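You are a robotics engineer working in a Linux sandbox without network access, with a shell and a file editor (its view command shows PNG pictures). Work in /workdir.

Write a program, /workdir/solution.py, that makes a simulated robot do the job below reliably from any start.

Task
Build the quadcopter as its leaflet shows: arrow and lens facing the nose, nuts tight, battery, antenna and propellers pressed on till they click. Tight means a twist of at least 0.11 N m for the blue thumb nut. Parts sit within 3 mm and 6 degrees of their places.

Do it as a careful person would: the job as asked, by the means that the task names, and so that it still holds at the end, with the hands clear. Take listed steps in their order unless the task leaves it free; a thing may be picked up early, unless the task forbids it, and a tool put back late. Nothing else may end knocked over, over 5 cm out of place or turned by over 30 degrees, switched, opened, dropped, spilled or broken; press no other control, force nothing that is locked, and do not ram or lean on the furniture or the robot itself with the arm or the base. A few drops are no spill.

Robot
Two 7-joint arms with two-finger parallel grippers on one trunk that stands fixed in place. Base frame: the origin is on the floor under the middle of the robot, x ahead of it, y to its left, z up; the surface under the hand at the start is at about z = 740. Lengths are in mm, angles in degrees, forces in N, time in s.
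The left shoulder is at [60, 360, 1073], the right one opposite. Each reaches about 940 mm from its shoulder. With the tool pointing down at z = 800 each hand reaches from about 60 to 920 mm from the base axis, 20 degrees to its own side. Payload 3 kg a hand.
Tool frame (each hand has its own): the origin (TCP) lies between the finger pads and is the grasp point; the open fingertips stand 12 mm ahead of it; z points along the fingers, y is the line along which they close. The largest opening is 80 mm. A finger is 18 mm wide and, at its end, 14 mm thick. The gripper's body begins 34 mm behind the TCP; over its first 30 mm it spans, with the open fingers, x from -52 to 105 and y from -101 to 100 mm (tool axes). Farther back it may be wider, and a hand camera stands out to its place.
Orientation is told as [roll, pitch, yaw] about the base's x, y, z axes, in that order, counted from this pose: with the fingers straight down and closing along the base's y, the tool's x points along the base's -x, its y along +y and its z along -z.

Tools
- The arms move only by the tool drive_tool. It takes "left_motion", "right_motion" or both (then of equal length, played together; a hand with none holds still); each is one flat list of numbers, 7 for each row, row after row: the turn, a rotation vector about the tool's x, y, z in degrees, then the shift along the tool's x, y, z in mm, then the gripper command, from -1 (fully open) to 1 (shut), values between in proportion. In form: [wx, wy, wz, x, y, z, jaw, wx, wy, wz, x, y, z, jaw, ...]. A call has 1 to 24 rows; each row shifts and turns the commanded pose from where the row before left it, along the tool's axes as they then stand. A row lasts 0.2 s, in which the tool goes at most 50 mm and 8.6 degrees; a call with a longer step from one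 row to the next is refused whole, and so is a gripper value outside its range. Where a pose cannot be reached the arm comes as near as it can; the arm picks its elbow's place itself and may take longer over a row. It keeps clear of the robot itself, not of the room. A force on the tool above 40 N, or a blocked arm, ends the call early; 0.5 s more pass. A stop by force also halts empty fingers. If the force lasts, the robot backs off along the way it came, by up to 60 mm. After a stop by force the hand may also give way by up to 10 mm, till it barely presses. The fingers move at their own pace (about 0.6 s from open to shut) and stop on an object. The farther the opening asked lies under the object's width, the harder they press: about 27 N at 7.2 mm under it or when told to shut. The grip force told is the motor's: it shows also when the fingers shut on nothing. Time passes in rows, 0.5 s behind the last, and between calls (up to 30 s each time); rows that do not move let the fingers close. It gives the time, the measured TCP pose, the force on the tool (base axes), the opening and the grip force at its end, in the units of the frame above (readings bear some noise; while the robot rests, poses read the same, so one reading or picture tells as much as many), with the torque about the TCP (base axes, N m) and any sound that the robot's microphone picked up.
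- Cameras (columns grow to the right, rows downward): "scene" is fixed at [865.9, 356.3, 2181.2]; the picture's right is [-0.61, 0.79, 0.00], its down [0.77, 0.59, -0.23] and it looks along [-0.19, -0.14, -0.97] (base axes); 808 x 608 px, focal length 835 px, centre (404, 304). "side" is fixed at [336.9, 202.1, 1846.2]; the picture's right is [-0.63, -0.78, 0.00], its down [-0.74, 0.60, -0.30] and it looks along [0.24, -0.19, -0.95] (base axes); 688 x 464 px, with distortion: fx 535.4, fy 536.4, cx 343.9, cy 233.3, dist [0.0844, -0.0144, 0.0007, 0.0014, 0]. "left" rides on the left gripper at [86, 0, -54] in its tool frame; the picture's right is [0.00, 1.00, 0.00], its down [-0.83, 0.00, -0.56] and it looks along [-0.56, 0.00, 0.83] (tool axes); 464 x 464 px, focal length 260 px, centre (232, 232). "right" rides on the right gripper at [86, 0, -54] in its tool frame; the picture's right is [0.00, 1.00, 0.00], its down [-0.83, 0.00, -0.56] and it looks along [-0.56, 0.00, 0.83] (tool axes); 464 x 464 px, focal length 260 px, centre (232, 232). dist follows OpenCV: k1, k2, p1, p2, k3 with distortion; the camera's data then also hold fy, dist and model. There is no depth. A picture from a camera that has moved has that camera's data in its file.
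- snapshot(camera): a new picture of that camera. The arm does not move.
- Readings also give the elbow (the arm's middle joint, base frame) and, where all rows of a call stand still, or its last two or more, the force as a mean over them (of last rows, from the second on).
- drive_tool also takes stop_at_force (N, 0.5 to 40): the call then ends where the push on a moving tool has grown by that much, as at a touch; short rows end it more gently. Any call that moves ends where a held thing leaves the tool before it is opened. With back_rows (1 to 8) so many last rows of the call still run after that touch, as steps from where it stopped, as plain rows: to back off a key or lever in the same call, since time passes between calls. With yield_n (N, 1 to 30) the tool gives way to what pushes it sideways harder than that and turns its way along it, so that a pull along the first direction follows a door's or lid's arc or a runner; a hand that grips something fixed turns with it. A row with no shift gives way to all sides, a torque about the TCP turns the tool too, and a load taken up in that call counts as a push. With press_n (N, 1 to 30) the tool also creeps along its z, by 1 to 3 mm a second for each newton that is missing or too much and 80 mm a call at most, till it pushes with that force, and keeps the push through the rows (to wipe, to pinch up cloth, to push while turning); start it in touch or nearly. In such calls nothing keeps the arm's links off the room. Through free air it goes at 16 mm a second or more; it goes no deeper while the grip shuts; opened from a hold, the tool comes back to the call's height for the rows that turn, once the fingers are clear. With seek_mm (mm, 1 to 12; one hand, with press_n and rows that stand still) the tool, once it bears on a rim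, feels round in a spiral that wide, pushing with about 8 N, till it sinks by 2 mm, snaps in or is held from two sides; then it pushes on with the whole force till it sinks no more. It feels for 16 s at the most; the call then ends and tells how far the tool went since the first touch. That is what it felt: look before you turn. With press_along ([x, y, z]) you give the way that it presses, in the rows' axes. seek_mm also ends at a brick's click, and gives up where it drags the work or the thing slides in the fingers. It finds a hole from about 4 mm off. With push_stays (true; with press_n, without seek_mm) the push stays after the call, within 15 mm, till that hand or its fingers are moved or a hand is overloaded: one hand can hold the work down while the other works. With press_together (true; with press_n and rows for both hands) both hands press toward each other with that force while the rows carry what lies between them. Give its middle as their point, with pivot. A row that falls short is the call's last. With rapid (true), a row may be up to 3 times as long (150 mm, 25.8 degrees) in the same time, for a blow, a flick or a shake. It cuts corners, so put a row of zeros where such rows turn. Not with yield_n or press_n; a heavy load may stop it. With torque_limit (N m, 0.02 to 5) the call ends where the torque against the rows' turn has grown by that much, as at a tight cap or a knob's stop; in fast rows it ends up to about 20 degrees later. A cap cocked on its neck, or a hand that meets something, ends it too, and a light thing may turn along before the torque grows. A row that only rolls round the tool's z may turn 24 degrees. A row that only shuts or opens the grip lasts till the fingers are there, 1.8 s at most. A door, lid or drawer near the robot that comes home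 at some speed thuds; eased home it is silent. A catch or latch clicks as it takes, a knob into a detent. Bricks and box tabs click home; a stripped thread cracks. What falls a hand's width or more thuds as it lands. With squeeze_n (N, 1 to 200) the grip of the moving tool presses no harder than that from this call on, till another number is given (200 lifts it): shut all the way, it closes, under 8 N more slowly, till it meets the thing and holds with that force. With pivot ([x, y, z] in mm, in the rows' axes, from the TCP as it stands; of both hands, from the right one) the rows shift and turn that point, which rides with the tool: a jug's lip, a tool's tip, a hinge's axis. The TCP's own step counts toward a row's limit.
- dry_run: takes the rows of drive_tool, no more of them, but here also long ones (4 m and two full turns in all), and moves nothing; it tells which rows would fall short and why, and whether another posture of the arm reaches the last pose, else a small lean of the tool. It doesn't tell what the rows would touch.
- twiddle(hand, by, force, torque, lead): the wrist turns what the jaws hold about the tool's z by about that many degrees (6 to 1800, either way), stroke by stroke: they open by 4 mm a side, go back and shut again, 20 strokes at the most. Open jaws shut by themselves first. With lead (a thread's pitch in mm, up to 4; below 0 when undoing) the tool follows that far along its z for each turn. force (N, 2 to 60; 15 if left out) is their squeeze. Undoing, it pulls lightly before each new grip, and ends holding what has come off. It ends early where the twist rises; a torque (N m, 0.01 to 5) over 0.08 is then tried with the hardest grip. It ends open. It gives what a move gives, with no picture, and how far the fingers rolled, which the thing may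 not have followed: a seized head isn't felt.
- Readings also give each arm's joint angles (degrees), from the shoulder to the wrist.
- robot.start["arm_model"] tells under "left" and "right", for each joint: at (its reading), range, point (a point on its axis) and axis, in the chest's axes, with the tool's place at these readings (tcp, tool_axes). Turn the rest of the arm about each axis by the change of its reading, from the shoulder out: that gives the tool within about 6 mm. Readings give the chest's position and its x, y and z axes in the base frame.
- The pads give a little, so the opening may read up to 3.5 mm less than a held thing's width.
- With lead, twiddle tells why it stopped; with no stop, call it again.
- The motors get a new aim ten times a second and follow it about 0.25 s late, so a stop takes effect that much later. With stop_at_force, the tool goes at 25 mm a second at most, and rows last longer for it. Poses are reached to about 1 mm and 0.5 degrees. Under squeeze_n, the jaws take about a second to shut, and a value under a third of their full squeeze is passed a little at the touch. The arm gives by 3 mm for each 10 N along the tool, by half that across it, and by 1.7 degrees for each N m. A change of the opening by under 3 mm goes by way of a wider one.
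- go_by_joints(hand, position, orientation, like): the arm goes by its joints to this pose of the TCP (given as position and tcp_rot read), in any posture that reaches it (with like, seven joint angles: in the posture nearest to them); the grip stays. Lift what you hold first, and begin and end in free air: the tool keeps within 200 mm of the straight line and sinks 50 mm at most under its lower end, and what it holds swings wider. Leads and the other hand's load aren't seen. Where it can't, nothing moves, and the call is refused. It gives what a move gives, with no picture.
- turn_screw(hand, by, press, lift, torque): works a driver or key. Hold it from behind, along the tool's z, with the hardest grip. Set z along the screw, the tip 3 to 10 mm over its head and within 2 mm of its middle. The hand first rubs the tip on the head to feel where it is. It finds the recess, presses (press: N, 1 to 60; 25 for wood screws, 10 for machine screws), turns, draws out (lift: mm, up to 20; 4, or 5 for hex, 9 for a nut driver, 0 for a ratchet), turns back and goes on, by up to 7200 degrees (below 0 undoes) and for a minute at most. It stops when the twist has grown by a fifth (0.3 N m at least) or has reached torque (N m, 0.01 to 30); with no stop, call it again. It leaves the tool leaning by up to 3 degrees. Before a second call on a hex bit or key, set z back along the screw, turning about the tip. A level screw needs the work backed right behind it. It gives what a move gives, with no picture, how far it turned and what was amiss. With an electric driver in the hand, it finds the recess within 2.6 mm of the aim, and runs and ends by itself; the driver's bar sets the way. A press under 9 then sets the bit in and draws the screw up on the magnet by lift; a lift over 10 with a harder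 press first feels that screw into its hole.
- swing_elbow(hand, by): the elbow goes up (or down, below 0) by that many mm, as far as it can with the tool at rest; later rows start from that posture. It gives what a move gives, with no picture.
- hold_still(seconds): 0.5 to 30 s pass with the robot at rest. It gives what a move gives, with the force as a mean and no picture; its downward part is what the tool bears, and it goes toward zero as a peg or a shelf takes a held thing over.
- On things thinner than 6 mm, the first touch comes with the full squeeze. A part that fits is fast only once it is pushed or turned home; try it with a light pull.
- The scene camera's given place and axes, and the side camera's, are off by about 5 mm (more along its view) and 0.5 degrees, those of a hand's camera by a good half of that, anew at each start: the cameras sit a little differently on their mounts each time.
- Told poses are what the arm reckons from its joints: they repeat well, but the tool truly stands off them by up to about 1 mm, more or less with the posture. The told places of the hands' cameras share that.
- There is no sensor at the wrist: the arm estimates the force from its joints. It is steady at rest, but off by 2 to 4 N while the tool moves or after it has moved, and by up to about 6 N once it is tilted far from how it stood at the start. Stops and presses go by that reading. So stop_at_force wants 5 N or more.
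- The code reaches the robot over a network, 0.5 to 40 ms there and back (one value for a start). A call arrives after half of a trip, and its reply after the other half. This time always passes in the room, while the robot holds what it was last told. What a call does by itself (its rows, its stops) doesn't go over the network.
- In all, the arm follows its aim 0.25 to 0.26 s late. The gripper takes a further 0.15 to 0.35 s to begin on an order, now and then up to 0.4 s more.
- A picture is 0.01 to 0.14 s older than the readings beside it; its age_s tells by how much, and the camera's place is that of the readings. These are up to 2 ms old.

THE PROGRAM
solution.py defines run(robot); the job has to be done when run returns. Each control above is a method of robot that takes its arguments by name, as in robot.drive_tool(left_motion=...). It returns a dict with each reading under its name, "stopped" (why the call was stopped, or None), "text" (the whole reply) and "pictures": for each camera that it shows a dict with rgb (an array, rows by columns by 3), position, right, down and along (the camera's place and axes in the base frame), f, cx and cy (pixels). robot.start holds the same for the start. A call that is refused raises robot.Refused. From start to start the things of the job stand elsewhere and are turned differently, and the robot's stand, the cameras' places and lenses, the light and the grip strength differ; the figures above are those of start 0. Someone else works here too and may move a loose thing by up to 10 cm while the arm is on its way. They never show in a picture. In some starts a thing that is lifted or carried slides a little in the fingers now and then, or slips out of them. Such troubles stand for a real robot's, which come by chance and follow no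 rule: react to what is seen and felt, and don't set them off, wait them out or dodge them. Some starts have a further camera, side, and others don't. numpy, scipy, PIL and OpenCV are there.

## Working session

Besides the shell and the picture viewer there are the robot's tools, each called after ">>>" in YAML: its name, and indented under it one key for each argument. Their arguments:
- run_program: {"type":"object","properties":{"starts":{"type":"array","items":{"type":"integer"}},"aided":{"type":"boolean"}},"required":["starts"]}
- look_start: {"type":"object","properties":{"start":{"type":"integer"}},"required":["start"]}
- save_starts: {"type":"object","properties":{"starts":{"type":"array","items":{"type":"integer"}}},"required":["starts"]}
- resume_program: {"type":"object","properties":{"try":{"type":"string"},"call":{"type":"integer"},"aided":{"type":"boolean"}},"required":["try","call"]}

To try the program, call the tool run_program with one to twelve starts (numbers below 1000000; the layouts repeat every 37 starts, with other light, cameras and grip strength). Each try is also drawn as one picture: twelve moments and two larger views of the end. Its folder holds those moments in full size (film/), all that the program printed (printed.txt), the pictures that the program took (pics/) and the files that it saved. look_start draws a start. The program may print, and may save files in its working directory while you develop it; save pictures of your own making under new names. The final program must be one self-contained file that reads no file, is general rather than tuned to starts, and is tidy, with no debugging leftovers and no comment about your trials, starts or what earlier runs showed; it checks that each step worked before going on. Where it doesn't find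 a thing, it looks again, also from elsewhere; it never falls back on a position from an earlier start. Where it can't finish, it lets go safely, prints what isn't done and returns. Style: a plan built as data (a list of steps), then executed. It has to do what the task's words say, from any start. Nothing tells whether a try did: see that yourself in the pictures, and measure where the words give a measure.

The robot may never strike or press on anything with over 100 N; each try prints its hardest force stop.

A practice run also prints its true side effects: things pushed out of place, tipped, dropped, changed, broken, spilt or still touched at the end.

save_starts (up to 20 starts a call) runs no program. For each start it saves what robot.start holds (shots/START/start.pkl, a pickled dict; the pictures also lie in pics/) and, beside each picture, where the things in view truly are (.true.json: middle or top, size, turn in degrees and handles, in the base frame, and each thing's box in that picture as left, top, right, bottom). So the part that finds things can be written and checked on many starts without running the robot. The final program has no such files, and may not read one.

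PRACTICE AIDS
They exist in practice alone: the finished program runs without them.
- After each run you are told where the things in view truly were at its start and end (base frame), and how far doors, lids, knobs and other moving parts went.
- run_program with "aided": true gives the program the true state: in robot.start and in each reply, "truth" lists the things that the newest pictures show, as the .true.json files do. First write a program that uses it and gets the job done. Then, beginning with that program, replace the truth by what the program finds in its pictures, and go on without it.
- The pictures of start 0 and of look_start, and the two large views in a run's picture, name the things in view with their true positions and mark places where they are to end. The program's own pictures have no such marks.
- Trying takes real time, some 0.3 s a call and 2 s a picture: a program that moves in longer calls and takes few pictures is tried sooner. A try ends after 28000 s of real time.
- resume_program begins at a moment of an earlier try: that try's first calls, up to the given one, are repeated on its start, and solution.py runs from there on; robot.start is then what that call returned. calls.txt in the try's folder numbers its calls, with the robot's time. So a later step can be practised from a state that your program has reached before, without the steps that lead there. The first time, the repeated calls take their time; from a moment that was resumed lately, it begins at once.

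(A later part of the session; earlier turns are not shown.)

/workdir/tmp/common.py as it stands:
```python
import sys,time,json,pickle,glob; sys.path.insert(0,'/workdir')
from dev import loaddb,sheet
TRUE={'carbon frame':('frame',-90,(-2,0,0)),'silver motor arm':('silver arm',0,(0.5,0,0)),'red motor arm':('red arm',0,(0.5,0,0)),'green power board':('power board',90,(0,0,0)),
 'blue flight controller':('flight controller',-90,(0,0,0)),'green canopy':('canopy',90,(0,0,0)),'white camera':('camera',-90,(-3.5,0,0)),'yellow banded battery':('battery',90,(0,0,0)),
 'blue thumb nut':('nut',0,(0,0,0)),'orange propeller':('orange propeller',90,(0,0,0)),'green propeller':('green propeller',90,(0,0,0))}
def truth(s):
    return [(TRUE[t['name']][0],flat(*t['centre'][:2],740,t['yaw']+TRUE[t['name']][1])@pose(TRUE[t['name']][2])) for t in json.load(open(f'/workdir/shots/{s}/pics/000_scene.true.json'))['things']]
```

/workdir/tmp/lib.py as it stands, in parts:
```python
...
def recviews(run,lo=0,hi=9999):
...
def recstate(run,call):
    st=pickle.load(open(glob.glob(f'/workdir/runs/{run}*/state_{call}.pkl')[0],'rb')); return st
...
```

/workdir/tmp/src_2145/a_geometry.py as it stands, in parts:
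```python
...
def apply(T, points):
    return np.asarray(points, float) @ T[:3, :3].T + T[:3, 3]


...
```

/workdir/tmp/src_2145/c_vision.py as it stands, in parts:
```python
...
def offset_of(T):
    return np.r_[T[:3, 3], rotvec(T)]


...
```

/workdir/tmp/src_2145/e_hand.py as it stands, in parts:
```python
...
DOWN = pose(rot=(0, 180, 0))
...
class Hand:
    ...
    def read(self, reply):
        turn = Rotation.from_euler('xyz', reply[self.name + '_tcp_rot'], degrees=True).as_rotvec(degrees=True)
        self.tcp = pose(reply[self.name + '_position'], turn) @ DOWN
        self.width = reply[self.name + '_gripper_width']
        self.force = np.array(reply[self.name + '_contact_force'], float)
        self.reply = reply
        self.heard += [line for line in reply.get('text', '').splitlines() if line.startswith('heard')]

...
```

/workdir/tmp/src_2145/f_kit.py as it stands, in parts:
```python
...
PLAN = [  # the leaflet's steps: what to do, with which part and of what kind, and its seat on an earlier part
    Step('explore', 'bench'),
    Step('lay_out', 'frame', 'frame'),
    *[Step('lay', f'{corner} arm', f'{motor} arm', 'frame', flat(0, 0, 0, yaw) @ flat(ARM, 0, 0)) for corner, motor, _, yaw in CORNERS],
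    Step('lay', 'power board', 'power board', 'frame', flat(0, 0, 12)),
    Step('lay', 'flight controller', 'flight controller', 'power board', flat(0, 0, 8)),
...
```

```bash
cd /workdir && awk -F'[][ ]' '$2>=55 && $2<=245' runs/039_start3/log.txt | grep -v search | cut -c1-200; cat tmp/t20.py tmp/lib.py tmp/t31.py
```

```text
[56 98s] sight silver arm [-0.28 0.25 0.03 0.03 0.05 0.04] 0.77 0.76
[58 100s] sight frame [-1.15 0.03 0.12 0.04 0.01 -0.1 ] 0.86 0.84
[60 102s] sight frame [-0.03 0.15 -0.65 0.03 0.19 -0.04] 0.75 0.73
[62 105s] down [-0.49 -0.1 -0.29 -0.17 0.1 0.08] [1.6 0.9 2. ] None
[63 107s] shut 28.50 28.50 [1.4 0.7 2. ]
[64 107s] held [ 0.27 0.17 0.49 0.15 -0.18 -0.15] 0.65 [ 70.49 0.16 17.17 -0.12 -0.51 -179.93]
[67 111s] load [-0.05 0.01 -0.04 -0.04 -0.04 -0.01] 0.91 0.10 436
[69 115s] touch [ 0.58 -0.44 0.48 -0.18 0.12 0.33] [0.3 0.9 1.7] stopped in row 7 (left hand): the force on the tool changed by as much as was asked; the commanded pose now lies on the row's line, as 
[73 118s] sight frame [-0.86 0.85 -0.06 0.04 -0.04 -0.02] 0.86 0.85
[73 118s] SAVED frame
[73 118s] STEP lay front right arm (cpu 39 wall 193)
[73 118s] fetch red arm [579.18 189.09] 1.75 0.82 (0.94 left)
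[75 123s] sight red arm [-1.09 -0.87 -0.27 0. 0.02 0.43] 0.84 0.84
[77 125s] sight red arm [ 0.27 -0.05 -0.11 0.04 0.1 -0.04] 0.82 0.86
[79 128s] down [-0.05 0.01 -0.27 0.16 0.03 0.03] [ 0.7 -0.3 2.3] None
[80 130s] shut 14.10 14.50 [ 0.5 -0.4 1.8]
[81 130s] held [ 0.13 -0.11 0.19 0.16 -0.15 0.3 ] 0.80 [ -5.14 0.17 14.39 0.19 0.15 179.66]
[85 137s] load [ 0.01 -0. -0. 0.02 0.02 -0.12] 0.92 0.46 518
[85 137s] SLID [ 0.01 -0. 0. 0.02 -0.02 0.12]
[85 137s] drone [ 0.03 0.04 0.1 -0.01 0. 0.25] 0.85 [0.85]
[87 139s] load [-0.02 0. -0.02 0.02 0. -0.01] 0.81 0.07 518
[87 139s] drone [ 0.21 -0.09 0.28 0.07 -0.16 -0.23] 0.80 [0.8]
[88 141s] line [-0.04 -0.14 0.14 0.2 -0.24 -0.1 ]
[89 143s] lower [-0.05 -0.3 6.63 0. -0.13 -0.1 ] [ 2.2 0.6 -0.2] True []
[90 145s] lower [-0.05 -0.33 3.37 0. -0.53 -0. ] [ 0.6 -0.3 1.9] True []
[91 146s] lower [-0.22 -0.48 3.53 -0.09 -0.13 -0. ] [ 1. -0.4 1.5] True []
[92 146s] load [ 0.36 -0.07 0.55 -0.35 -3.37 -0.2 ] 0.70 11.39 518
[92 146s] SLID [-0.47 -0.03 -0.22 -0.33 3.37 0.21]
[95 149s] load [ 0.04 -0. 0.06 -0.01 0.01 -0.03] 0.90 0.13 518
[95 149s] drone [-0.72 0.62 -0.17 -0.06 0.13 0.01] 0.87 [0.87]
[97 151s] load [ 0.01 -0.01 0.02 -0.03 0. -0.02] 0.80 0.08 518
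[97 151s] drone [ 0.02 -0.15 0.06 0.02 -0.05 -0.01] 0.82 [0.82]
[98 152s] line [-0.1 -0.09 0.63 0.05 -0.13 0.28]
[99 154s] line [-0.09 0.6 -0.47 0.05 -0.13 -0.22]
[100 155s] line [ 0.48 -0.39 0.13 0.05 -0.13 -0.22]
[101 157s] line [-0.15 0.01 -0.31 -0.05 0.37 0.28]
[102 159s] lower [ 0.36 -0.12 6.61 -0.15 0.07 0.29] [1. 0.8 2.7] True []
[103 160s] lower [ 0.33 -0.02 6.61 -0.15 0.07 0.29] [ 0.8 -0.2 2.1] True []
[104 162s] lower [ 0.33 0.05 6.22 -0.25 -0.03 0.29] [1.4 1.1 1. ] True []
[105 162s] load [ 0.15 0.01 0.26 -0.04 -1.12 -0.03] 0.70 4.18 518
[105 162s] SLID [-0.14 -0.03 -0.16 -0.04 1.12 0.03]
[108 164s] load [ 0.02 -0.02 0.04 -0.02 0.02 -0.01] 0.88 0.12 518
[108 164s] drone [ 0.2 0.21 -0.04 -0.03 0.04 0. ] 0.84 [0.84]
[110 166s] load [ 0. 0. 0.01 -0.01 0. -0.03] 0.79 0.08 518
[110 166s] drone [ 0.02 -0.12 0.03 0.06 -0.04 -0.01] 0.82 [0.82]
[111 168s] line [-0.45 -0.4 0.72 -0.01 0.12 0.15]
[112 169s] line [ 0.4 -0.11 -0.29 -0.01 0.12 -0.35]
[113 171s] line [-0.16 -0.14 0.03 -0.01 -0.08 0.05]
[114 173s] lower [ 0.67 -0.78 3.36 -0. -0.38 0.15] [ 0.4 -0.7 2.2] True []
[115 175s] lower [ 0.42 0.19 3.35 -0. -0.38 0.15] [0.7 0.3 2. ] True []
[116 176s] lower [ 0.45 0.09 3.35 -0. -0.38 0.15] [0.9 0.4 2. ] True []
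[117 176s] load [ 0.38 0.02 0.68 -0.04 -3.44 -0.1 ] 0.54 13.55 518
[117 176s] SLID [-0.48 -0.04 -0.34 -0.04 3.44 0.09]
[120 179s] load [ 0.08 -0.06 0.01 -0.04 -0.03 0.03] 0.72 0.13 518
[120 179s] drone [ 0.25 0.15 -0.05 -0.05 0.02 0.09] 0.86 [0.86]
[122 181s] load [ 0.01 -0.03 -0.01 -0.01 -0.01 0.02] 0.67 0.07 518
[122 181s] drone [ 0.1 -0.19 0.26 0.03 -0.13 -0.14] 0.80 [0.8]
[123 182s] line [ 0.22 -0.06 0.02 0.08 -0.12 -0.05]
[124 184s] lower [-0.59 -0.12 6.52 -0.12 -0.12 -0.02] [0.6 0.5 1.5] True []
[125 186s] lower [-0.56 -0.22 6.42 -0.12 -0.12 -0.02] [ 0.9 -0.4 2. ] True []
[126 187s] lower [-0.73 -0.41 6.32 -0.31 -0.12 0.01] [0.2 0.8 2. ] True []
[127 187s] load [ 0.06 0.01 0.08 0.03 -0.51 0.02] 0.61 2.06 518
[127 187s] SLID [-0.07 0. -0.04 0.03 0.51 -0.03]
[130 190s] load [ 0.07 -0.05 0.03 -0. -0.01 0.03] 0.72 0.16 518
[130 190s] drone [-0.79 0.72 -0.05 -0.01 0.15 0.14] 0.86 [0.86]
[132 192s] load [ 0. -0.05 0. -0.03 0.01 0.01] 0.68 0.14 518
[132 192s] drone [ 0.16 -0.04 -0.07 0.07 0.01 0.1 ] 0.79 [0.79]
[133 194s] line [-0.31 -0.83 0.74 0.09 0.41 -0.16]
[134 195s] line [ 0.11 0.39 -0.72 -0.41 -0.19 0.31]
[135 197s] lower [-0.08 1.46 7.57 -0.41 -0.09 0.31] [-0.1 -0.6 1.4] True []
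[136 197s] load [ 0. -0.06 -0.01 -0.02 0.02 0.01] 0.62 0.24 518
[139 200s] load [ 0.07 -0.04 0.03 0. 0.02 -0. ] 0.71 0.26 518
[139 200s] drone [-0.17 0.06 0.02 -0.07 -0. -0.06] 0.83 [0.83]
[141 202s] load [-0. -0.03 -0. -0. 0.04 -0.01] 0.68 0.23 518
[141 202s] drone [ 0.05 -0.31 0.18 0.06 -0.09 -0.02] 0.81 [0.81]
[142 203s] line [ 0.39 -0.29 -0.12 -0.27 -0.02 0.07]
[143 205s] line [-0.21 0.09 -0.32 0.23 0.08 0.09]
[144 207s] lower [ 0.05 -0.6 7.1 0.13 -0.32 0.01] [ 1.1 -0.5 1.3] True []
[145 207s] load [ 0.03 -0.03 -0.01 0.04 -0.11 -0.01] 0.61 0.40 518
[146 208s] SETBACK the front right arm does not go on
[147 209s] place red arm (3.14 [640. 0. 740. 0. 0. 90.] [639.93 -4.09 753.52 -6.91 -6.49 -89.72]) 10
[149 212s] load [ 0.04 -0.01 0.01 0.11 -0.07 0.02] 0.75 0.29 518
[151 215s] touch [-0.75 0.1 -0.23 -0.18 0.17 0.21] [ 0.9 -0.9 2.8] None
[155 219s] sight red arm [ 0.24 -0. -0.14 0.03 0.14 -0.03] 0.75 0.75
[155 219s] fetch red arm [432.47 301.56] 4.56 0.81 (3.74 left)
[158 226s] sight red arm [-1.32 -0.61 -0.29 -0. 0.04 -0.13] 0.83 0.83
[160 228s] sight red arm [-0.09 -0.19 -0.01 0.01 0.01 -0.02] 0.82 0.83
[162 231s] down [-0.29 -0.47 -0.3 0.1 -0.35 -0.05] [1.5 0.2 2.3] None
[163 233s] shut 14.10 14.50 [1.6 0.3 2.3]
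[164 233s] held [ 0.08 0.33 0.05 0.4 -0.01 -0.37] 0.78 [ -5.47 0.22 14.54 -0.57 -0.49 -179.58]
[166 237s] SETBACK injected red arm [421.6 215.5 788.4] []
[168 238s] SETBACK truth [([641.0, -1.0, 760.0], 0), ([421.0, 233.0, 760.0], 0)]
[168 238s] SETBACK dropped on purpose
[175 249s] tumbled red arm [(0.69, 0.94, array([420., 232., 740.]), 0), (0.69, 0.91, array([420., 232., 740.]), 0), (0.68, 0.9, array([420., 232., 740.]), 0)]
[200 272s] shift silver arm left [ -5. -0. 14.3 0. -0. 180. ] 0.00 1.18
[203 294s] sight silver arm [0.69 0.8 0.05 0.07 0.04 0.09] 0.77 0.77
[205 296s] sight silver arm [ 0.14 -0.18 -0.27 0.04 0.1 -0.04] 0.76 0.81
[207 299s] down [ 0.28 -0.36 -0.61 0.09 -0.25 -0.31] [ 1. -0.9 1.5] None
[208 301s] shut 14.10 14.50 [ 0.7 -1.1 1.5]
[209 301s] held [ 0.03 0.22 0.42 0.43 -0.12 -0.3 ] 0.77 [ -4.72 0.22 14.5 -0.58 -0.53 -179.39]
[210 302s] place silver arm (2.95 [560. 200. 740. 0. 0. 60.] [ 557.45 196.03 754.5 -0.19 -0.58 -119.39]) 4
[212 304s] load [-0. 0.03 -0.02 0.02 -0. 0.07] 0.88 0.30 499
[214 307s] touch [ 0.69 -0.19 -0.01 -0.27 0.12 -0.21] [-0.1 0.5 3.7] None
[218 311s] sight silver arm [-0.18 0.3 -0.06 0.04 0.09 0.14] 0.73 0.74
[218 311s] fetch red arm [420.24 231.63] 3.78 0.81 (2.97 left)
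[220 316s] sight red arm [-0.18 -1.34 -0.25 0.02 0.05 0.09] 0.82 0.83
[222 318s] sight red arm [ 0.18 -0.11 -0.04 0.06 0.05 -0.1 ] 0.81 0.82
[224 321s] down [ 0.08 -0.56 -0.38 0.32 0.2 -0.13] [1.3 0. 1.9] None
[225 323s] shut 14.10 14.50 [ 1.8 -0.1 2.2]
[226 323s] held [ 0.15 0.56 0.3 0.7 -0.15 -0.38] 0.78 [ -5.12 0.19 14.49 0.08 -0.59 -179.49]
[229 329s] load [-0.48 0.01 -0.59 -0.13 2.93 0.3 ] 0.87 8.72 497
[229 329s] SLID [ 0.26 -0.02 0.35 -0.1 -2.93 -0.32]
[229 329s] drone [-1.26 0.68 -0.14 0.05 -0.07 0.1 ] 0.87 [0.87]
[231 330s] load [ 0. -0. -0.03 0.02 -0.02 0.03] 0.82 0.08 497
[231 330s] drone [ 0.26 -0.18 0.66 0.07 -0.03 -0.23] 0.80 [0.8]
[232 332s] line [-0.66 -0.49 0.26 -0.19 0.17 -0.2 ]
[233 334s] line [-0.31 -0.11 -0.11 0.41 -0.13 0.33]
[234 335s] line [ 0.43 0.93 -0.4 -0.09 -0.23 -0.2 ]
[235 336s] line [ 0.15 -0.38 0. -0.09 -0.23 -0.2 ]
[236 339s] lower [ 0.12 0.07 4.95 -0.09 0.27 0.1 ] [ 1. 0.6 -0.7] True []
[237 341s] lower [-0.09 -0.73 -0.61 0.01 -0.13 0.11] [0.8 0.1 1.5] True []
[238 341s] load [-0.04 0. -0.01 0.02 0.25 0.01] 0.76 0.65 497
[238 341s] SLID [ 0.03 0. -0.02 0.02 -0.25 -0.01]
[242 345s] drone [-0.74 0.32 -0.51 -0.06 0.03 -0.07] 0.78 [0.86 0.73]
[242 345s] RESULT front right arm [ 0.31 -0.08 -0.23 0.1 0.18 0.07] 0.73 373
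[242 345s] SAVED front right arm
[242 345s] STEP lay front left arm (cpu 68 wall 484)
[242 345s] fetch silver arm [508. 73.81] 2.35 1.63 (0.54 left)
[244 349s] sight silver arm [ 0.31 -0.52 -0.32 0.05 -0.04 -0.13] 0.84 0.84
exec(open('/workdir/tmp/lib.py').read())
import sys
calls=[int(a) for a in sys.argv[3:]]; V=recviews(sys.argv[1],min(calls)-4,max(calls)+4)
ims=[]
for c in calls:
    k=min(V,key=lambda k:abs(k-c)); im=V[k].image.astype(np.uint8).copy(); cv2.putText(im,str(k),(5,20),0,0.7,(255,255,0),2); ims.append(im)
show(ims,int(sys.argv[2]))
import glob
for f in sorted(glob.glob('/workdir/src/*.py')): exec(compile(open(f).read(),f,'exec'))
exec(open('/workdir/tmp/common.py').read())
def overlay(view,items,box=None,scale=2,around=()):
    im=cv2.resize(np.clip(view.image,0,255).astype(np.uint8),None,fx=scale,fy=scale,interpolation=cv2.INTER_CUBIC)
    for shape,T in items:
        o=Outline(shape,T,view,around)
        if not len(o.points): continue
        px=o.project(T)[0]; s=o.support(T)
        for p,q in zip(px,s): cv2.circle(im,tuple(np.round(((p+0.5)*scale-0.5)*16).astype(int).tolist()),10,(0,255,0) if q>0.5 else (255,0,255),-1,cv2.LINE_AA,4)
    if box is not None:
        c,h=box; im=cv2.getRectSubPix(im,(2*h,2*h),tuple(map(float,(np.array(c)+0.5)*scale)))
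    return im
np.set_printoptions(suppress=True,precision=2,linewidth=200)
def fingers(tcp,w): return [(FINGER,tcp@flat(0,0,0,a)@pose((0,w/2,0))) for a in (0,180)]
def dbviews(run):
    cams={}; out=[]
    for d in loaddb(run):
        if 'R' not in d: continue
        tcp=np.eye(4); tcp[:3,:3]=d['R']; tcp[:3,3]=d['p']
        cam=cams.setdefault(d['h'],Camera(inv(tcp)@told_pose(d['cam'])))
        v=View(d['cam'],cam,tcp,fingers(tcp,d['w'])); v.name=d['name']; v.h=d['h']; out.append(v)
    return out
def fakecal(vs,s):
    "calibrate survey cameras on true part poses"
    tr=[(k,T) for k,T in truth(s) if k in ('frame','red arm','canopy','battery','orange propeller','silver arm')]
    shp={'frame':Shape(frame_solids()),'red arm':Shape(arm_solids(RED)),'silver arm':Shape(arm_solids(SILVER)),'canopy':Shape(canopy_solids()),'battery':Shape(battery_solids()),'orange propeller':Shape(propeller_solids(ORANGE,1))}
    for h in ('left','right'):
        V=[v for v in vs if v.h==h]; L=[]
        for v in V:
            for k,T in tr:
                if v.clear(T[None,:3,3])[0]<0.5: continue
                own,sc=fit(shp[k],T,[v],(8,8,0.3,0.3,0.3,3),reaches=(6,4,2,1.5),limit=150)
                if sc>0.5: o=Outline(shp[k],own,v,limit=150); L.append((o,o.match(own,1.5),T))
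        cam=V[0].camera; st=1/np.array([3.5]*3+[.4]*3)
        for tol in (10,5,2,1.5,1.5):
            m,J=zip(*[o.equations(T,f,tol) for o,f,T in L]); A=np.vstack([np.vstack(J)[:,6:],np.diag(st)]); b=np.concatenate([*m,-offset_of(cam.error)*st])
            d=np.linalg.solve(A.T@A,A.T@b); cam.error=cam.error@pose(d[:3],d[3:])
        print(h,offset_of(cam.error))
def recviews(run,lo=0,hi=9999):
    out={}; f=open(glob.glob(f'/workdir/runs/{run}*/views.pkl')[0],'rb')
    while True:
        try: d=pickle.load(f)
        except EOFError: return out
        if d['call']<lo: continue
        if d['call']>hi: return out
        cam=Camera(d['cam'][0]); cam.error,cam.gains=d['cam'][1:]
        v=View(dict(rgb=d['img'],f=d['f'][0],cx=d['c'][0]+.5,cy=d['c'][1]+.5),cam,d['tcp'],fingers(d['tcp'],d['w'])); v.d=d; v.h=d['h']; out[d['call']]=v
def recstate(run,call):
    st=pickle.load(open(glob.glob(f'/workdir/runs/{run}*/state_{call}.pkl')[0],'rb')); return st
def show(ims,cols,path='/workdir/tmp/sheet.png'):
    ims=list(ims)
    while len(ims)%cols: ims.append(np.zeros_like(ims[0]))
    cv2.imwrite(path,np.vstack([np.hstack(ims[i:i+cols]) for i in range(0,len(ims),cols)])[...,::-1])
def note(*a):
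    if globals().get('LOUD'): print(*a)
exec(open('/workdir/tmp/lib.py').read())
import types
def mkjob(run,call):
    st=recstate(run,call); job=Job(types.SimpleNamespace(start=st['start'])); b=job.bench
    b.furniture=Relief(st['furn']); b.loose=[Part(KINDS[k] if '*' not in k else KINDS[k[:-1]].toppled[0],T) for k,T in st['loose']]
    b.built={n:Part(KINDS[k],T) for n,k,T in st['built']}; job.site=st['site']; return job
def draw(job,Gs=(),opening=25,c=None,S=3,half=330):
    R=job.bench.furniture; H=R.heights; room=job.bench.room()
    im=cv2.applyColorMap(np.clip(H*2,0,255).astype(np.uint8),cv2.COLORMAP_JET)[...,::-1].copy(); im[H==0]=255
    im=cv2.resize(im,None,fx=S,fy=S,interpolation=cv2.INTER_NEAREST)
    def px(p): return ((p[:,:2]-R.LOW)/R.CELL*S+S/2)[:,::-1].astype(int)
    for q in job.bench.parts():
        for p in px(apply(q.T,q.kind.top)): cv2.circle(im,tuple(p.tolist()),1,(0,160,0),-1)
    for G in Gs:
      for pts,rel in ((BODY_POINTS,room.far),(finger_points(opening),room.near)):
        P=apply(G,pts); d=rel.depth(P)
        for p,q in zip(px(P),d): cv2.circle(im,tuple(p.tolist()),2,(255,0,255) if q>0 else (0,0,0),-1)
    c=px(np.array([c]))[0]; return np.ascontiguousarray(cv2.getRectSubPix(im,(2*half,2*half),tuple(map(float,c)))[::-1,::-1])
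```

```bash
cd /workdir && python tmp/t20.py 039_start3 3 73 85 92 117 229 242 && ls runs/039_start3/film | head -20
```

```text
00_0s.png
01_86s.png
02_123s.png
03_195s.png
04_271s.png
05_423s.png
06_543s.png
07_764s.png
08_900s.png
09_1109s.png
10_1296s.png
11_1469s.png
```

View /workdir/tmp/sheet.png

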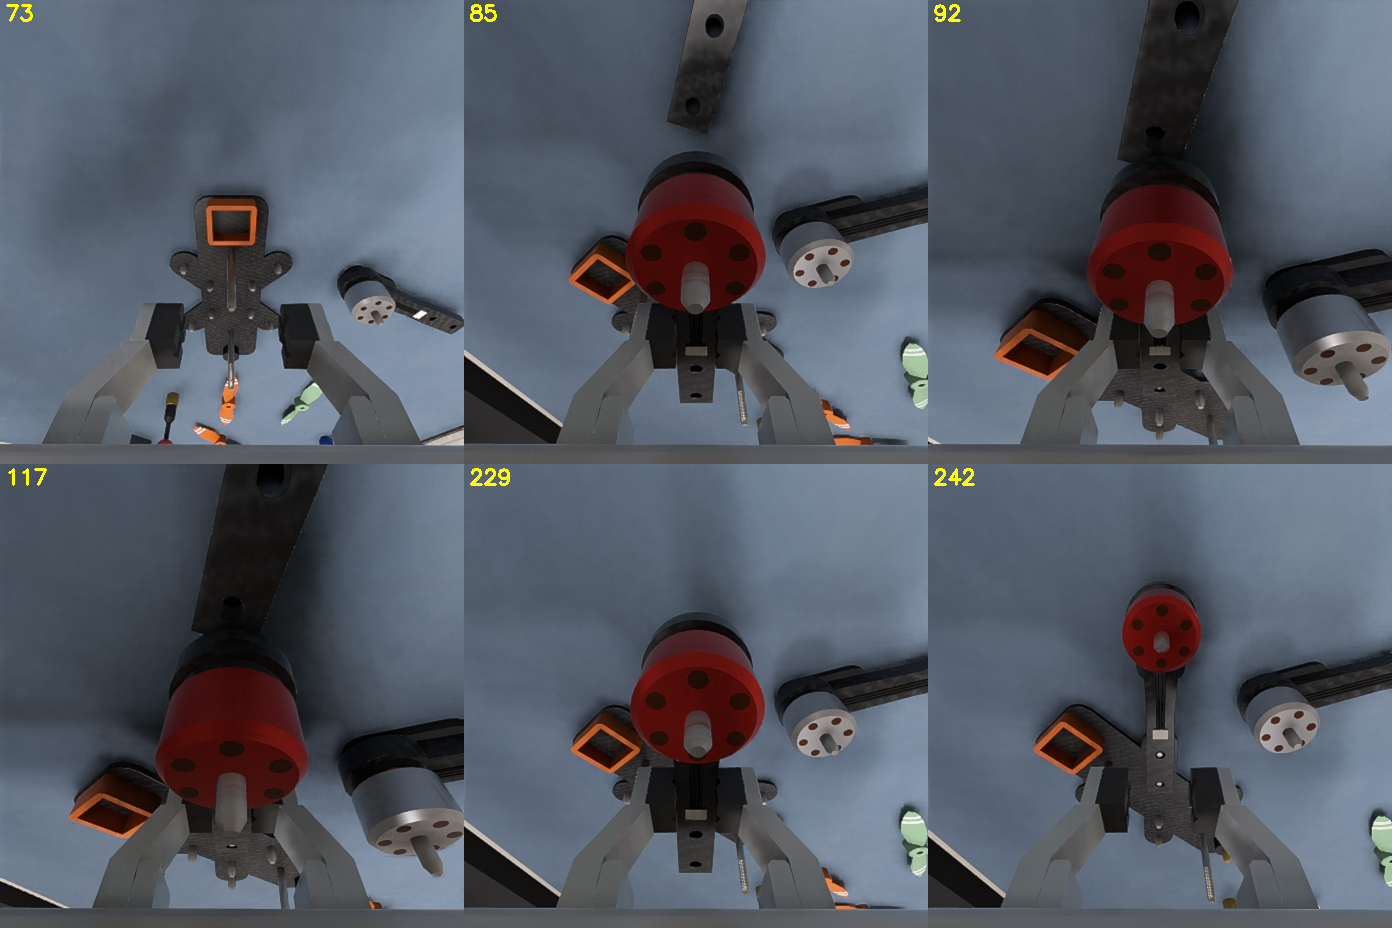

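```bash
cd /workdir && awk -F'[][ ]' '$2<=60' runs/039_start3/log.txt | cut -c1-260;  awk -F'[][ ]' '$2>=175 && $2<=201' runs/039_start3/log.txt | cut -c1-260; python - <<'E'
exec(open('/workdir/tmp/lib.py').read())
for c in (73,):
    st=recstate('039_start3',c); print([(k,offset_of(T).round()[[0,1,5]]) for k,T in st['loose'] if 'arm' in k], offset_of(st['site']))
    print(offset_of(st['site']@PLAN[2].seat), apply(st['site']@PLAN[2].seat,(45,0,0)))
print([(c,v.h,offset_of(v.tcp@DOWN).round()) for c,v in recviews('039_start3',85,92).items()])
E
```

```text
[0 0s] STEP explore bench (cpu 2 wall 0)
[25 16s] search frame True 1 [(0.5, array([657., -31.])), (0.05, array([654., -54.]))]
[32 38s] search frame True 1 [(0.37, array([657., -31.])), (0.08, array([653., -54.]))]
[39 55s] search frame True 1 [(0.79, array([657., -32.])), (0.07, array([655., -58.]))]
[39 55s] search frame True 1 [(0.57, array([657., -32.])), (0.06, array([652., -57.]))]
[39 55s] search red arm True 1 [(0.59, array([579., 189.])), (0.58, array([432., 302.])), (0.08, array([ 548., -578.]))]
[39 55s] search silver arm True 1 [(0.59, array([363., 62.])), (0.57, array([508., 74.])), (0.16, array([1000., -485.]))]
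[39 55s] search canopy True 1 [(0.75, array([668., 188.])), (0.05, array([ 549., -107.]))]
[39 55s] search power board True 1 [(0.75, array([783., 351.])), (0.1, array([ 714., -518.]))]
[39 55s] search battery True 1 [(0.66, array([ 418., -321.])), (0.16, array([977., 639.]))]
[39 55s] search orange propeller True 1 [(0.78, array([ 528., -252.])), (0.63, array([ 478., -143.])), (0.09, array([ 520., -166.]))]
[39 55s] search green propeller True 1 [(0.8, array([ 813., -271.])), (0.72, array([ 554., -106.])), (0.14, array([540., -58.]))]
[39 55s] search flight controller True 1 [(0.84, array([578., 334.])), (0.26, array([358., 656.]))]
[39 55s] search antenna True 1 [(0.64, array([ 419., -169.])), (0.0, array([ 232., -188.]))]
[39 55s] search nut True 1 [(0.92, array([ 743., -399.])), (0.71, array([ 662., -182.])), (0.27, array([434., 647.]))]
[39 55s] search camera True 1 [(0.75, array([ 782., -338.])), (0.46, array([389., 639.]))]
[39 55s] [('frame', array([657., -32.])), ('red arm', array([579., 189.])), ('red arm', array([432., 302.])), ('silver arm', array([363., 62.])), ('silver arm', array([508., 74.])), ('canopy', array([668., 188.])), ('power board', array([783., 351.])), ('batte
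[39 55s] SAVED bench
[39 55s] STEP lay_out frame (cpu 34 wall 122)
[39 55s] site [390. 10. 740. 0. 0. 120.] left [ 71.2 -0. 17.5 0. -0. 180. ] 0.52
[39 55s] shift silver arm left [ -5. -0. 14.3 0. -0. 180. ] 0.00 0.65
[41 80s] sight silver arm [-0.32 0.31 0.25 0.03 0.06 0.2 ] 0.78 0.78
[43 81s] sight silver arm [ 0.31 0. -0.29 0.03 0.11 0.04] 0.72 0.77
[45 84s] down [ 0.24 -0.2 0.67 0.03 0.27 -0.14] [ 0.7 -0.1 2. ] None
[46 86s] shut 14.10 14.50 [ 1. -0.4 2. ]
[47 86s] held [ 0.32 0.07 0.39 0.49 -0.12 -0.44] 0.72 [ -5.05 0.2 13.24 0.24 -0.71 -179.42]
[48 87s] place silver arm (6.06 [500. 220. 740. 0. 0. 60.] [ 497.3 215.72 753.24 0.43 -0.38 -119.42]) 129
[50 90s] load [ 0.01 -0.02 -0.01 -0.04 -0.01 0.11] 0.95 0.34 473
[52 93s] touch [-0.16 0.25 0.26 0.05 -0.05 -0.08] [ 0.8 -0.4 2.2] stopped in row 8 (left hand): the force on the tool changed by as much as was asked; the commanded pose now lies on the row's line, as far along as the tool got
[56 98s] sight silver arm [-0.28 0.25 0.03 0.03 0.05 0.04] 0.77 0.76
[58 100s] sight frame [-1.15 0.03 0.12 0.04 0.01 -0.1 ] 0.86 0.84
[60 102s] sight frame [-0.03 0.15 -0.65 0.03 0.19 -0.04] 0.75 0.73
[175 249s] tumbled red arm [(0.69, 0.94, array([420., 232., 740.]), 0), (0.69, 0.91, array([420., 232., 740.]), 0), (0.68, 0.9, array([420., 232., 740.]), 0)]
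[200 272s] search drone True 1 [(0.46, array([389., 10.])), (0.08, array([425., -45.]))]
[200 272s] search red arm True 1 [(0.68, array([640., 1.])), (0.5, array([420., 232.])), (0.11, array([ 596., -590.]))]
[200 272s] search silver arm True 1 [(0.56, array([508., 74.])), (0.54, array([452., 188.])), (0.2, array([800., 128.]))]
[200 272s] search canopy True 1 [(0.73, array([668., 188.])), (0.05, array([ 809., -262.]))]
[200 272s] search power board True 1 [(0.76, array([784., 351.])), (0.1, array([ 707., -544.]))]
[200 272s] search battery True 1 [(0.7, array([ 418., -321.])), (0.13, array([ 989., -583.]))]
[200 272s] search orange propeller True 1 [(0.79, array([ 528., -252.])), (0.78, array([ 478., -143.])), (0.09, array([ 486., -186.]))]
[200 272s] search green propeller True 1 [(0.83, array([ 554., -104.])), (0.81, array([ 813., -271.])), (0.08, array([ 705., -532.]))]
[200 272s] search flight controller True 1 [(0.84, array([578., 334.])), (0.23, array([1044., -127.]))]
[200 272s] search antenna True 1 [(0.7, array([ 419., -169.])), (0.2, array([ 546., -612.]))]
[200 272s] search nut True 1 [(0.92, array([ 743., -399.])), (0.86, array([ 663., -181.])), (0.27, array([434., 648.]))]
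[200 272s] search camera True 1 [(0.72, array([ 782., -338.])), (0.44, array([394., 628.]))]
[200 272s] shift silver arm left [ -5. -0. 14.3 0. -0. 180. ] 0.00 1.18
[('red arm', array([ 579.,  189., -102.])), ('red arm', array([432., 302., -85.])), ('silver arm', array([499., 220.,  60.])), ('silver arm', array([ 508.,   74., -176.]))] [389.8    9.56 739.94   0.07   0.02 120.3 ]
[408.83  82.1  739.94   0.05   0.04  75.3 ] [420.24 125.63 739.94]
[(85, 'left', array([ 408.,   76.,  801.,   -0.,   -0., -105.])), (87, 'left', array([ 406.,   78.,  767.,    0.,   -0., -105.])), (92, 'left', array([ 408.,   77.,  758.,    0.,    0., -105.]))]
```

```bash
cd /workdir && awk -F'[][ ]' '$2>=847 && $2<=945' runs/039_start13/log.txt | grep -v "drone\|line\|load" | cut -c1-200; python tmp/t20.py 039_start13 4 745 753 761 772 776 779 795 839
```

```text
[847 1320s] search green propeller True 1 [(0.64, array([ 521., -201.])), (0.21, array([ 536., -174.]))]
[847 1320s] SETBACK the green propeller is not where it was
[873 1340s] search orange propeller True 1 [(0.82, array([ 705., -250.])), (0.5, array([ 542., -179.]))]
[873 1340s] search green propeller True 1 [(0.76, array([ 468., -366.])), (0.48, array([ 521., -201.])), (0.2, array([ 422., -380.]))]
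[873 1340s] fetch green propeller [ 468.07 -365.5 ] 4.12 1.01 (1.49 right)
[876 1355s] sight green propeller [-1.28 0.36 0.68 0. -0.09 0.08] 0.96 0.96
[878 1357s] sight green propeller [-0.29 0.08 -0.14 -0. -0.18 0.04] 0.90 0.89
[880 1360s] down [-0.19 0.22 -0.07 -0.3 0.07 -0.09] [0.3 0.8 1.8] None
[881 1362s] shut 15.20 15.80 [0. 0.6 1.3]
[882 1362s] held [ 0.18 0.27 0.65 -0.08 -0.05 -0.07] 0.82 [ 0.03 -0.08 13.21 0.38 0.13 0.16]
[889 1375s] lower [-0.01 -0.07 0.65 0.06 -0.14 -0.14] [-1.7 0.6 2. ] True ['heard: snap']
[894 1379s] RESULT front left propeller [ 0.21 0. 0.36 -0. -0.29 -0.11] 0.79 350
[894 1379s] SAVED front left propeller
[894 1379s] STEP click rear left propeller (cpu 215 wall 1936)
[894 1379s] fetch orange propeller [ 704.51 -250.49] 3.46 1.95 (0.46 right)
[896 1384s] sight orange propeller [ 1.18 0.75 0.77 -0. 0.11 -0.17] 0.98 0.98
[898 1386s] sight orange propeller [ 0.07 -0.06 -0.07 0.01 0.06 -0.01] 0.97 0.95
[900 1389s] down [ 0.11 -0.32 0.2 -0.2 0.07 0.07] [ 0.7 -0.8 1.2] None
[901 1390s] shut 15.20 15.80 [1.2 0.3 1.2]
[902 1390s] held [-0.1 0.27 0.42 -0. 0.03 -0.07] 0.87 [ 0.29 0.07 13.08 0.16 -0.32 -179.99]
[912 1407s] lower [ 0.34 -0.01 1.56 -0.13 -0.02 -0.09] [-0.7 0.4 2. ] True ['heard: snap']
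[917 1411s] RESULT rear left propeller [-0.19 -0.01 0.37 -0.18 0.37 -0.19] 0.95 341
[917 1411s] SAVED rear left propeller
[917 1411s] STEP click rear right propeller (cpu 216 wall 1983)
[917 1411s] fetch green propeller [ 520.89 -200.74] 10.57 2.03 (8.55 right)
[919 1414s] sight green propeller [-0.75 0.08 0.71 0.01 -0.14 -0.31] 0.65 0.64
[921 1416s] sight green propeller [-0.11 0.09 -0.14 -0.01 -0.13 0.06] 0.54 0.46
[924 1421s] shut 15.20 15.80 [-0.5 0.1 3.8]
[925 1421s] held [-0.98 -0.25 -0.47 -0.06 -0.16 -2.22] 0.41 [ 2.37 -0.97 17.69 -0.34 -0.38 1.98]
[932 1434s] lower [-0.26 0.51 -1.79 0.15 -0.18 -0.08] [ 0.9 -1. 2.6] False []
[934 1435s] press [ 0.34 -0.58 -2.28 0.29 0.23 179.92] [ 1. -0.8 3.6] []
[935 1436s] press [ 0.36 -0.44 -2.78 0.13 0.23 179.92] [-0.9 -0.7 6.9] []
[936 1437s] press [ 0.36 -0.44 -2.78 0.13 0.23 179.92] [-1.2 -0.8 7.5] []
[937 1438s] press [ 0.04 -0.68 -3.48 0.13 0.23 179.92] [-2.4 -1.8 11.1] ['heard: snap']
[941 1443s] RESULT rear right propeller [-0.19 0.02 0.33 0.05 0.31 -2.06] 0.87 352
[941 1443s] SAVED rear right propeller
[941 1443s] STEP inspect quadcopter (cpu 218 wall 2042)
[945 1450s] SETBACK not at its place: front right propeller
```

View /workdir/tmp/sheet.png

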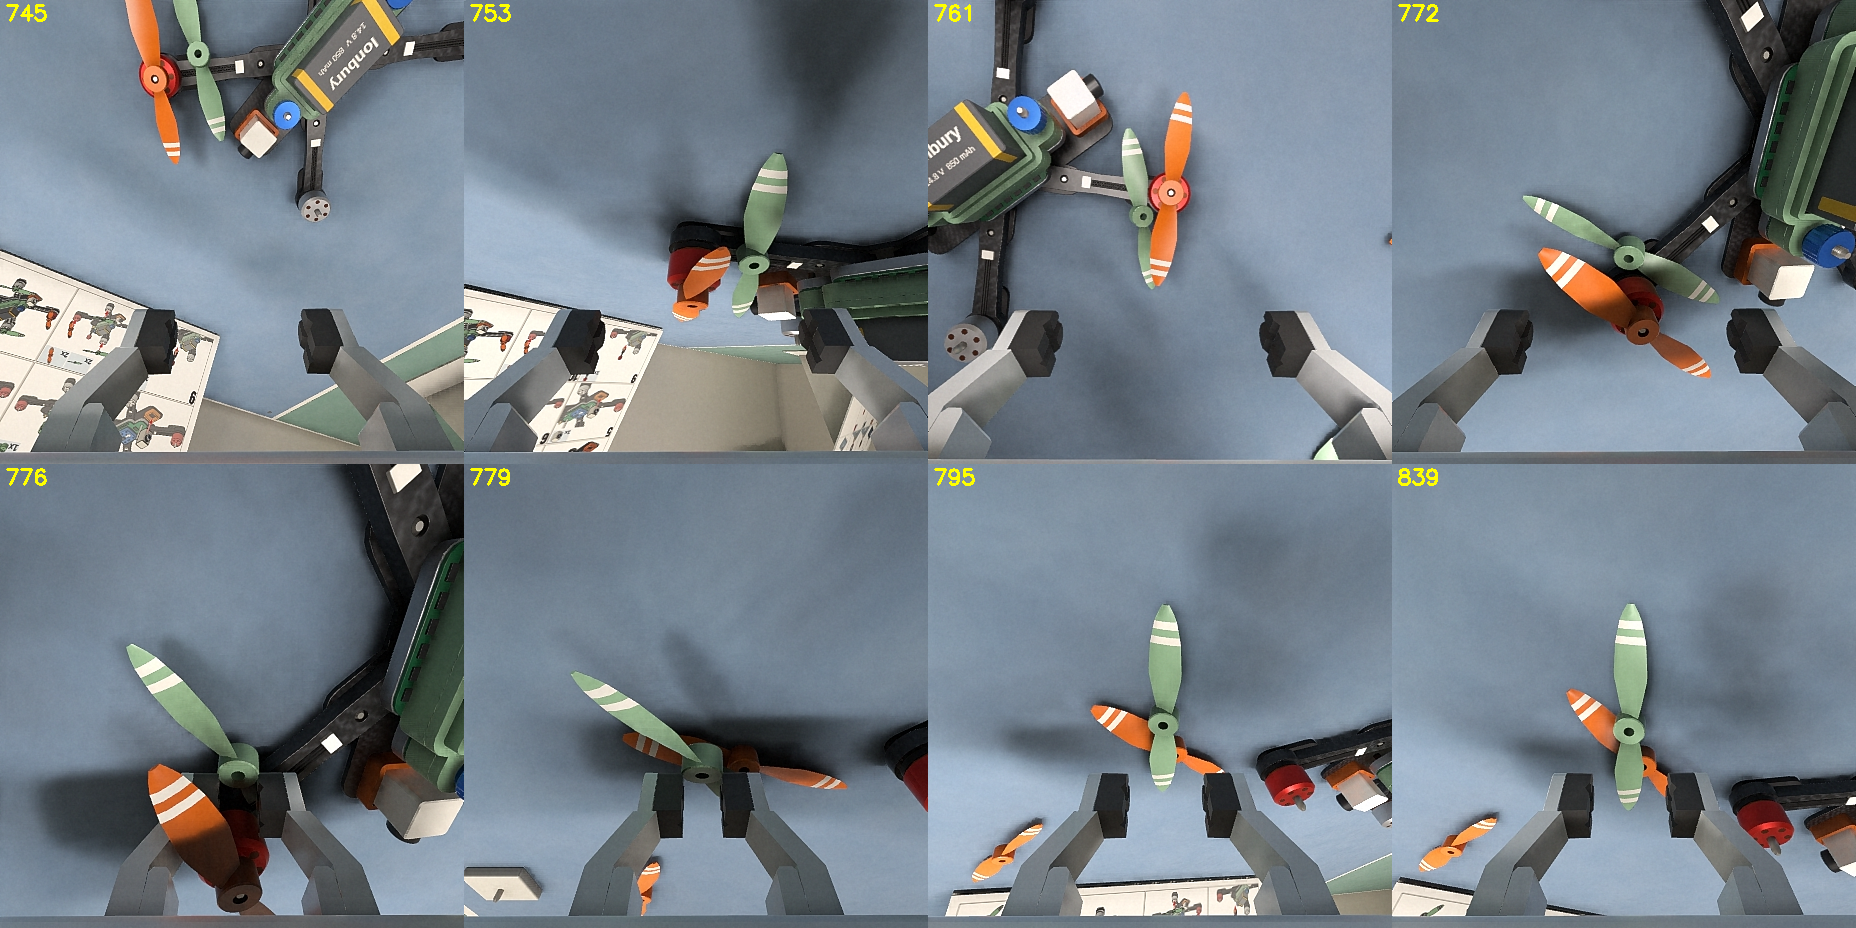

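```bash
cd /workdir && for f in runs/03[4-9]*/log.txt; do grep -A4 "STEP inspect" $f | grep drone | tail -n 1 | sed 's/.*\] [0-9.]* \[/[/' ; done
```

```text
[ 0.66 0.68 0.6 0.7 0.74 0.5 -1. 0.75 0.78 0.63 0.84 0.69 0.81 0.92 0.89 0.91 0.84]
[ 0.54 0.68 0.64 0.65 0.6 0.46 -1. 0.9 0.68 0.53 0.81 0.71 0.73 0.88 0.85 0.89 0.8 ]
[ 0.7 0.67 0.56 0.68 0.61 0.52 -1. 0.88 0.68 0.77 0.83 0.69 0.76 0.9 0.81 0.89 0.79]
[ 0.67 0.68 0.72 0.63 0.75 0.5 -1. 0.93 0.81 0.57 0.83 0.74 0.77 0.93 0.85 0.89 0.87]
[ 0.68 0.78 0.74 0.75 0.68 0.54 -1. 0.85 0.82 0.71 0.97 0.87 0.81 0.92 0.87 0.9 0.84]
[ 0.82 0.82 0.78 0.75 0.71 0.66 -1. 0.95 0.72 0.91 0.85 0.82 0.77 0.05 0.81 0.94 0.89]
[ 0.69 0.66 0.69 0.64 0.71 0.47 -1. 0.9 0.82 0.58 0.88 0.75 0.72 0.92 0.85 0.89 0.84]
[ 0.66 0.82 0.79 0.69 0.71 0.65 -1. 0.95 0.75 0.62 0.76 0.75 0.82 0.92 0.86 0.91 0.85]
[ 0.64 0.7 0.75 0.59 0.59 0.5 -1. 0.94 0.74 0.92 0.65 0.74 0.76 0.9 0.78 0.9 0.86]
[ 0.7 0.7 0.68 0.67 0.67 0.5 -1. 0.84 0.82 0.69 0.85 0.78 0.81 0.88 0.89 0.85 0.76]
```

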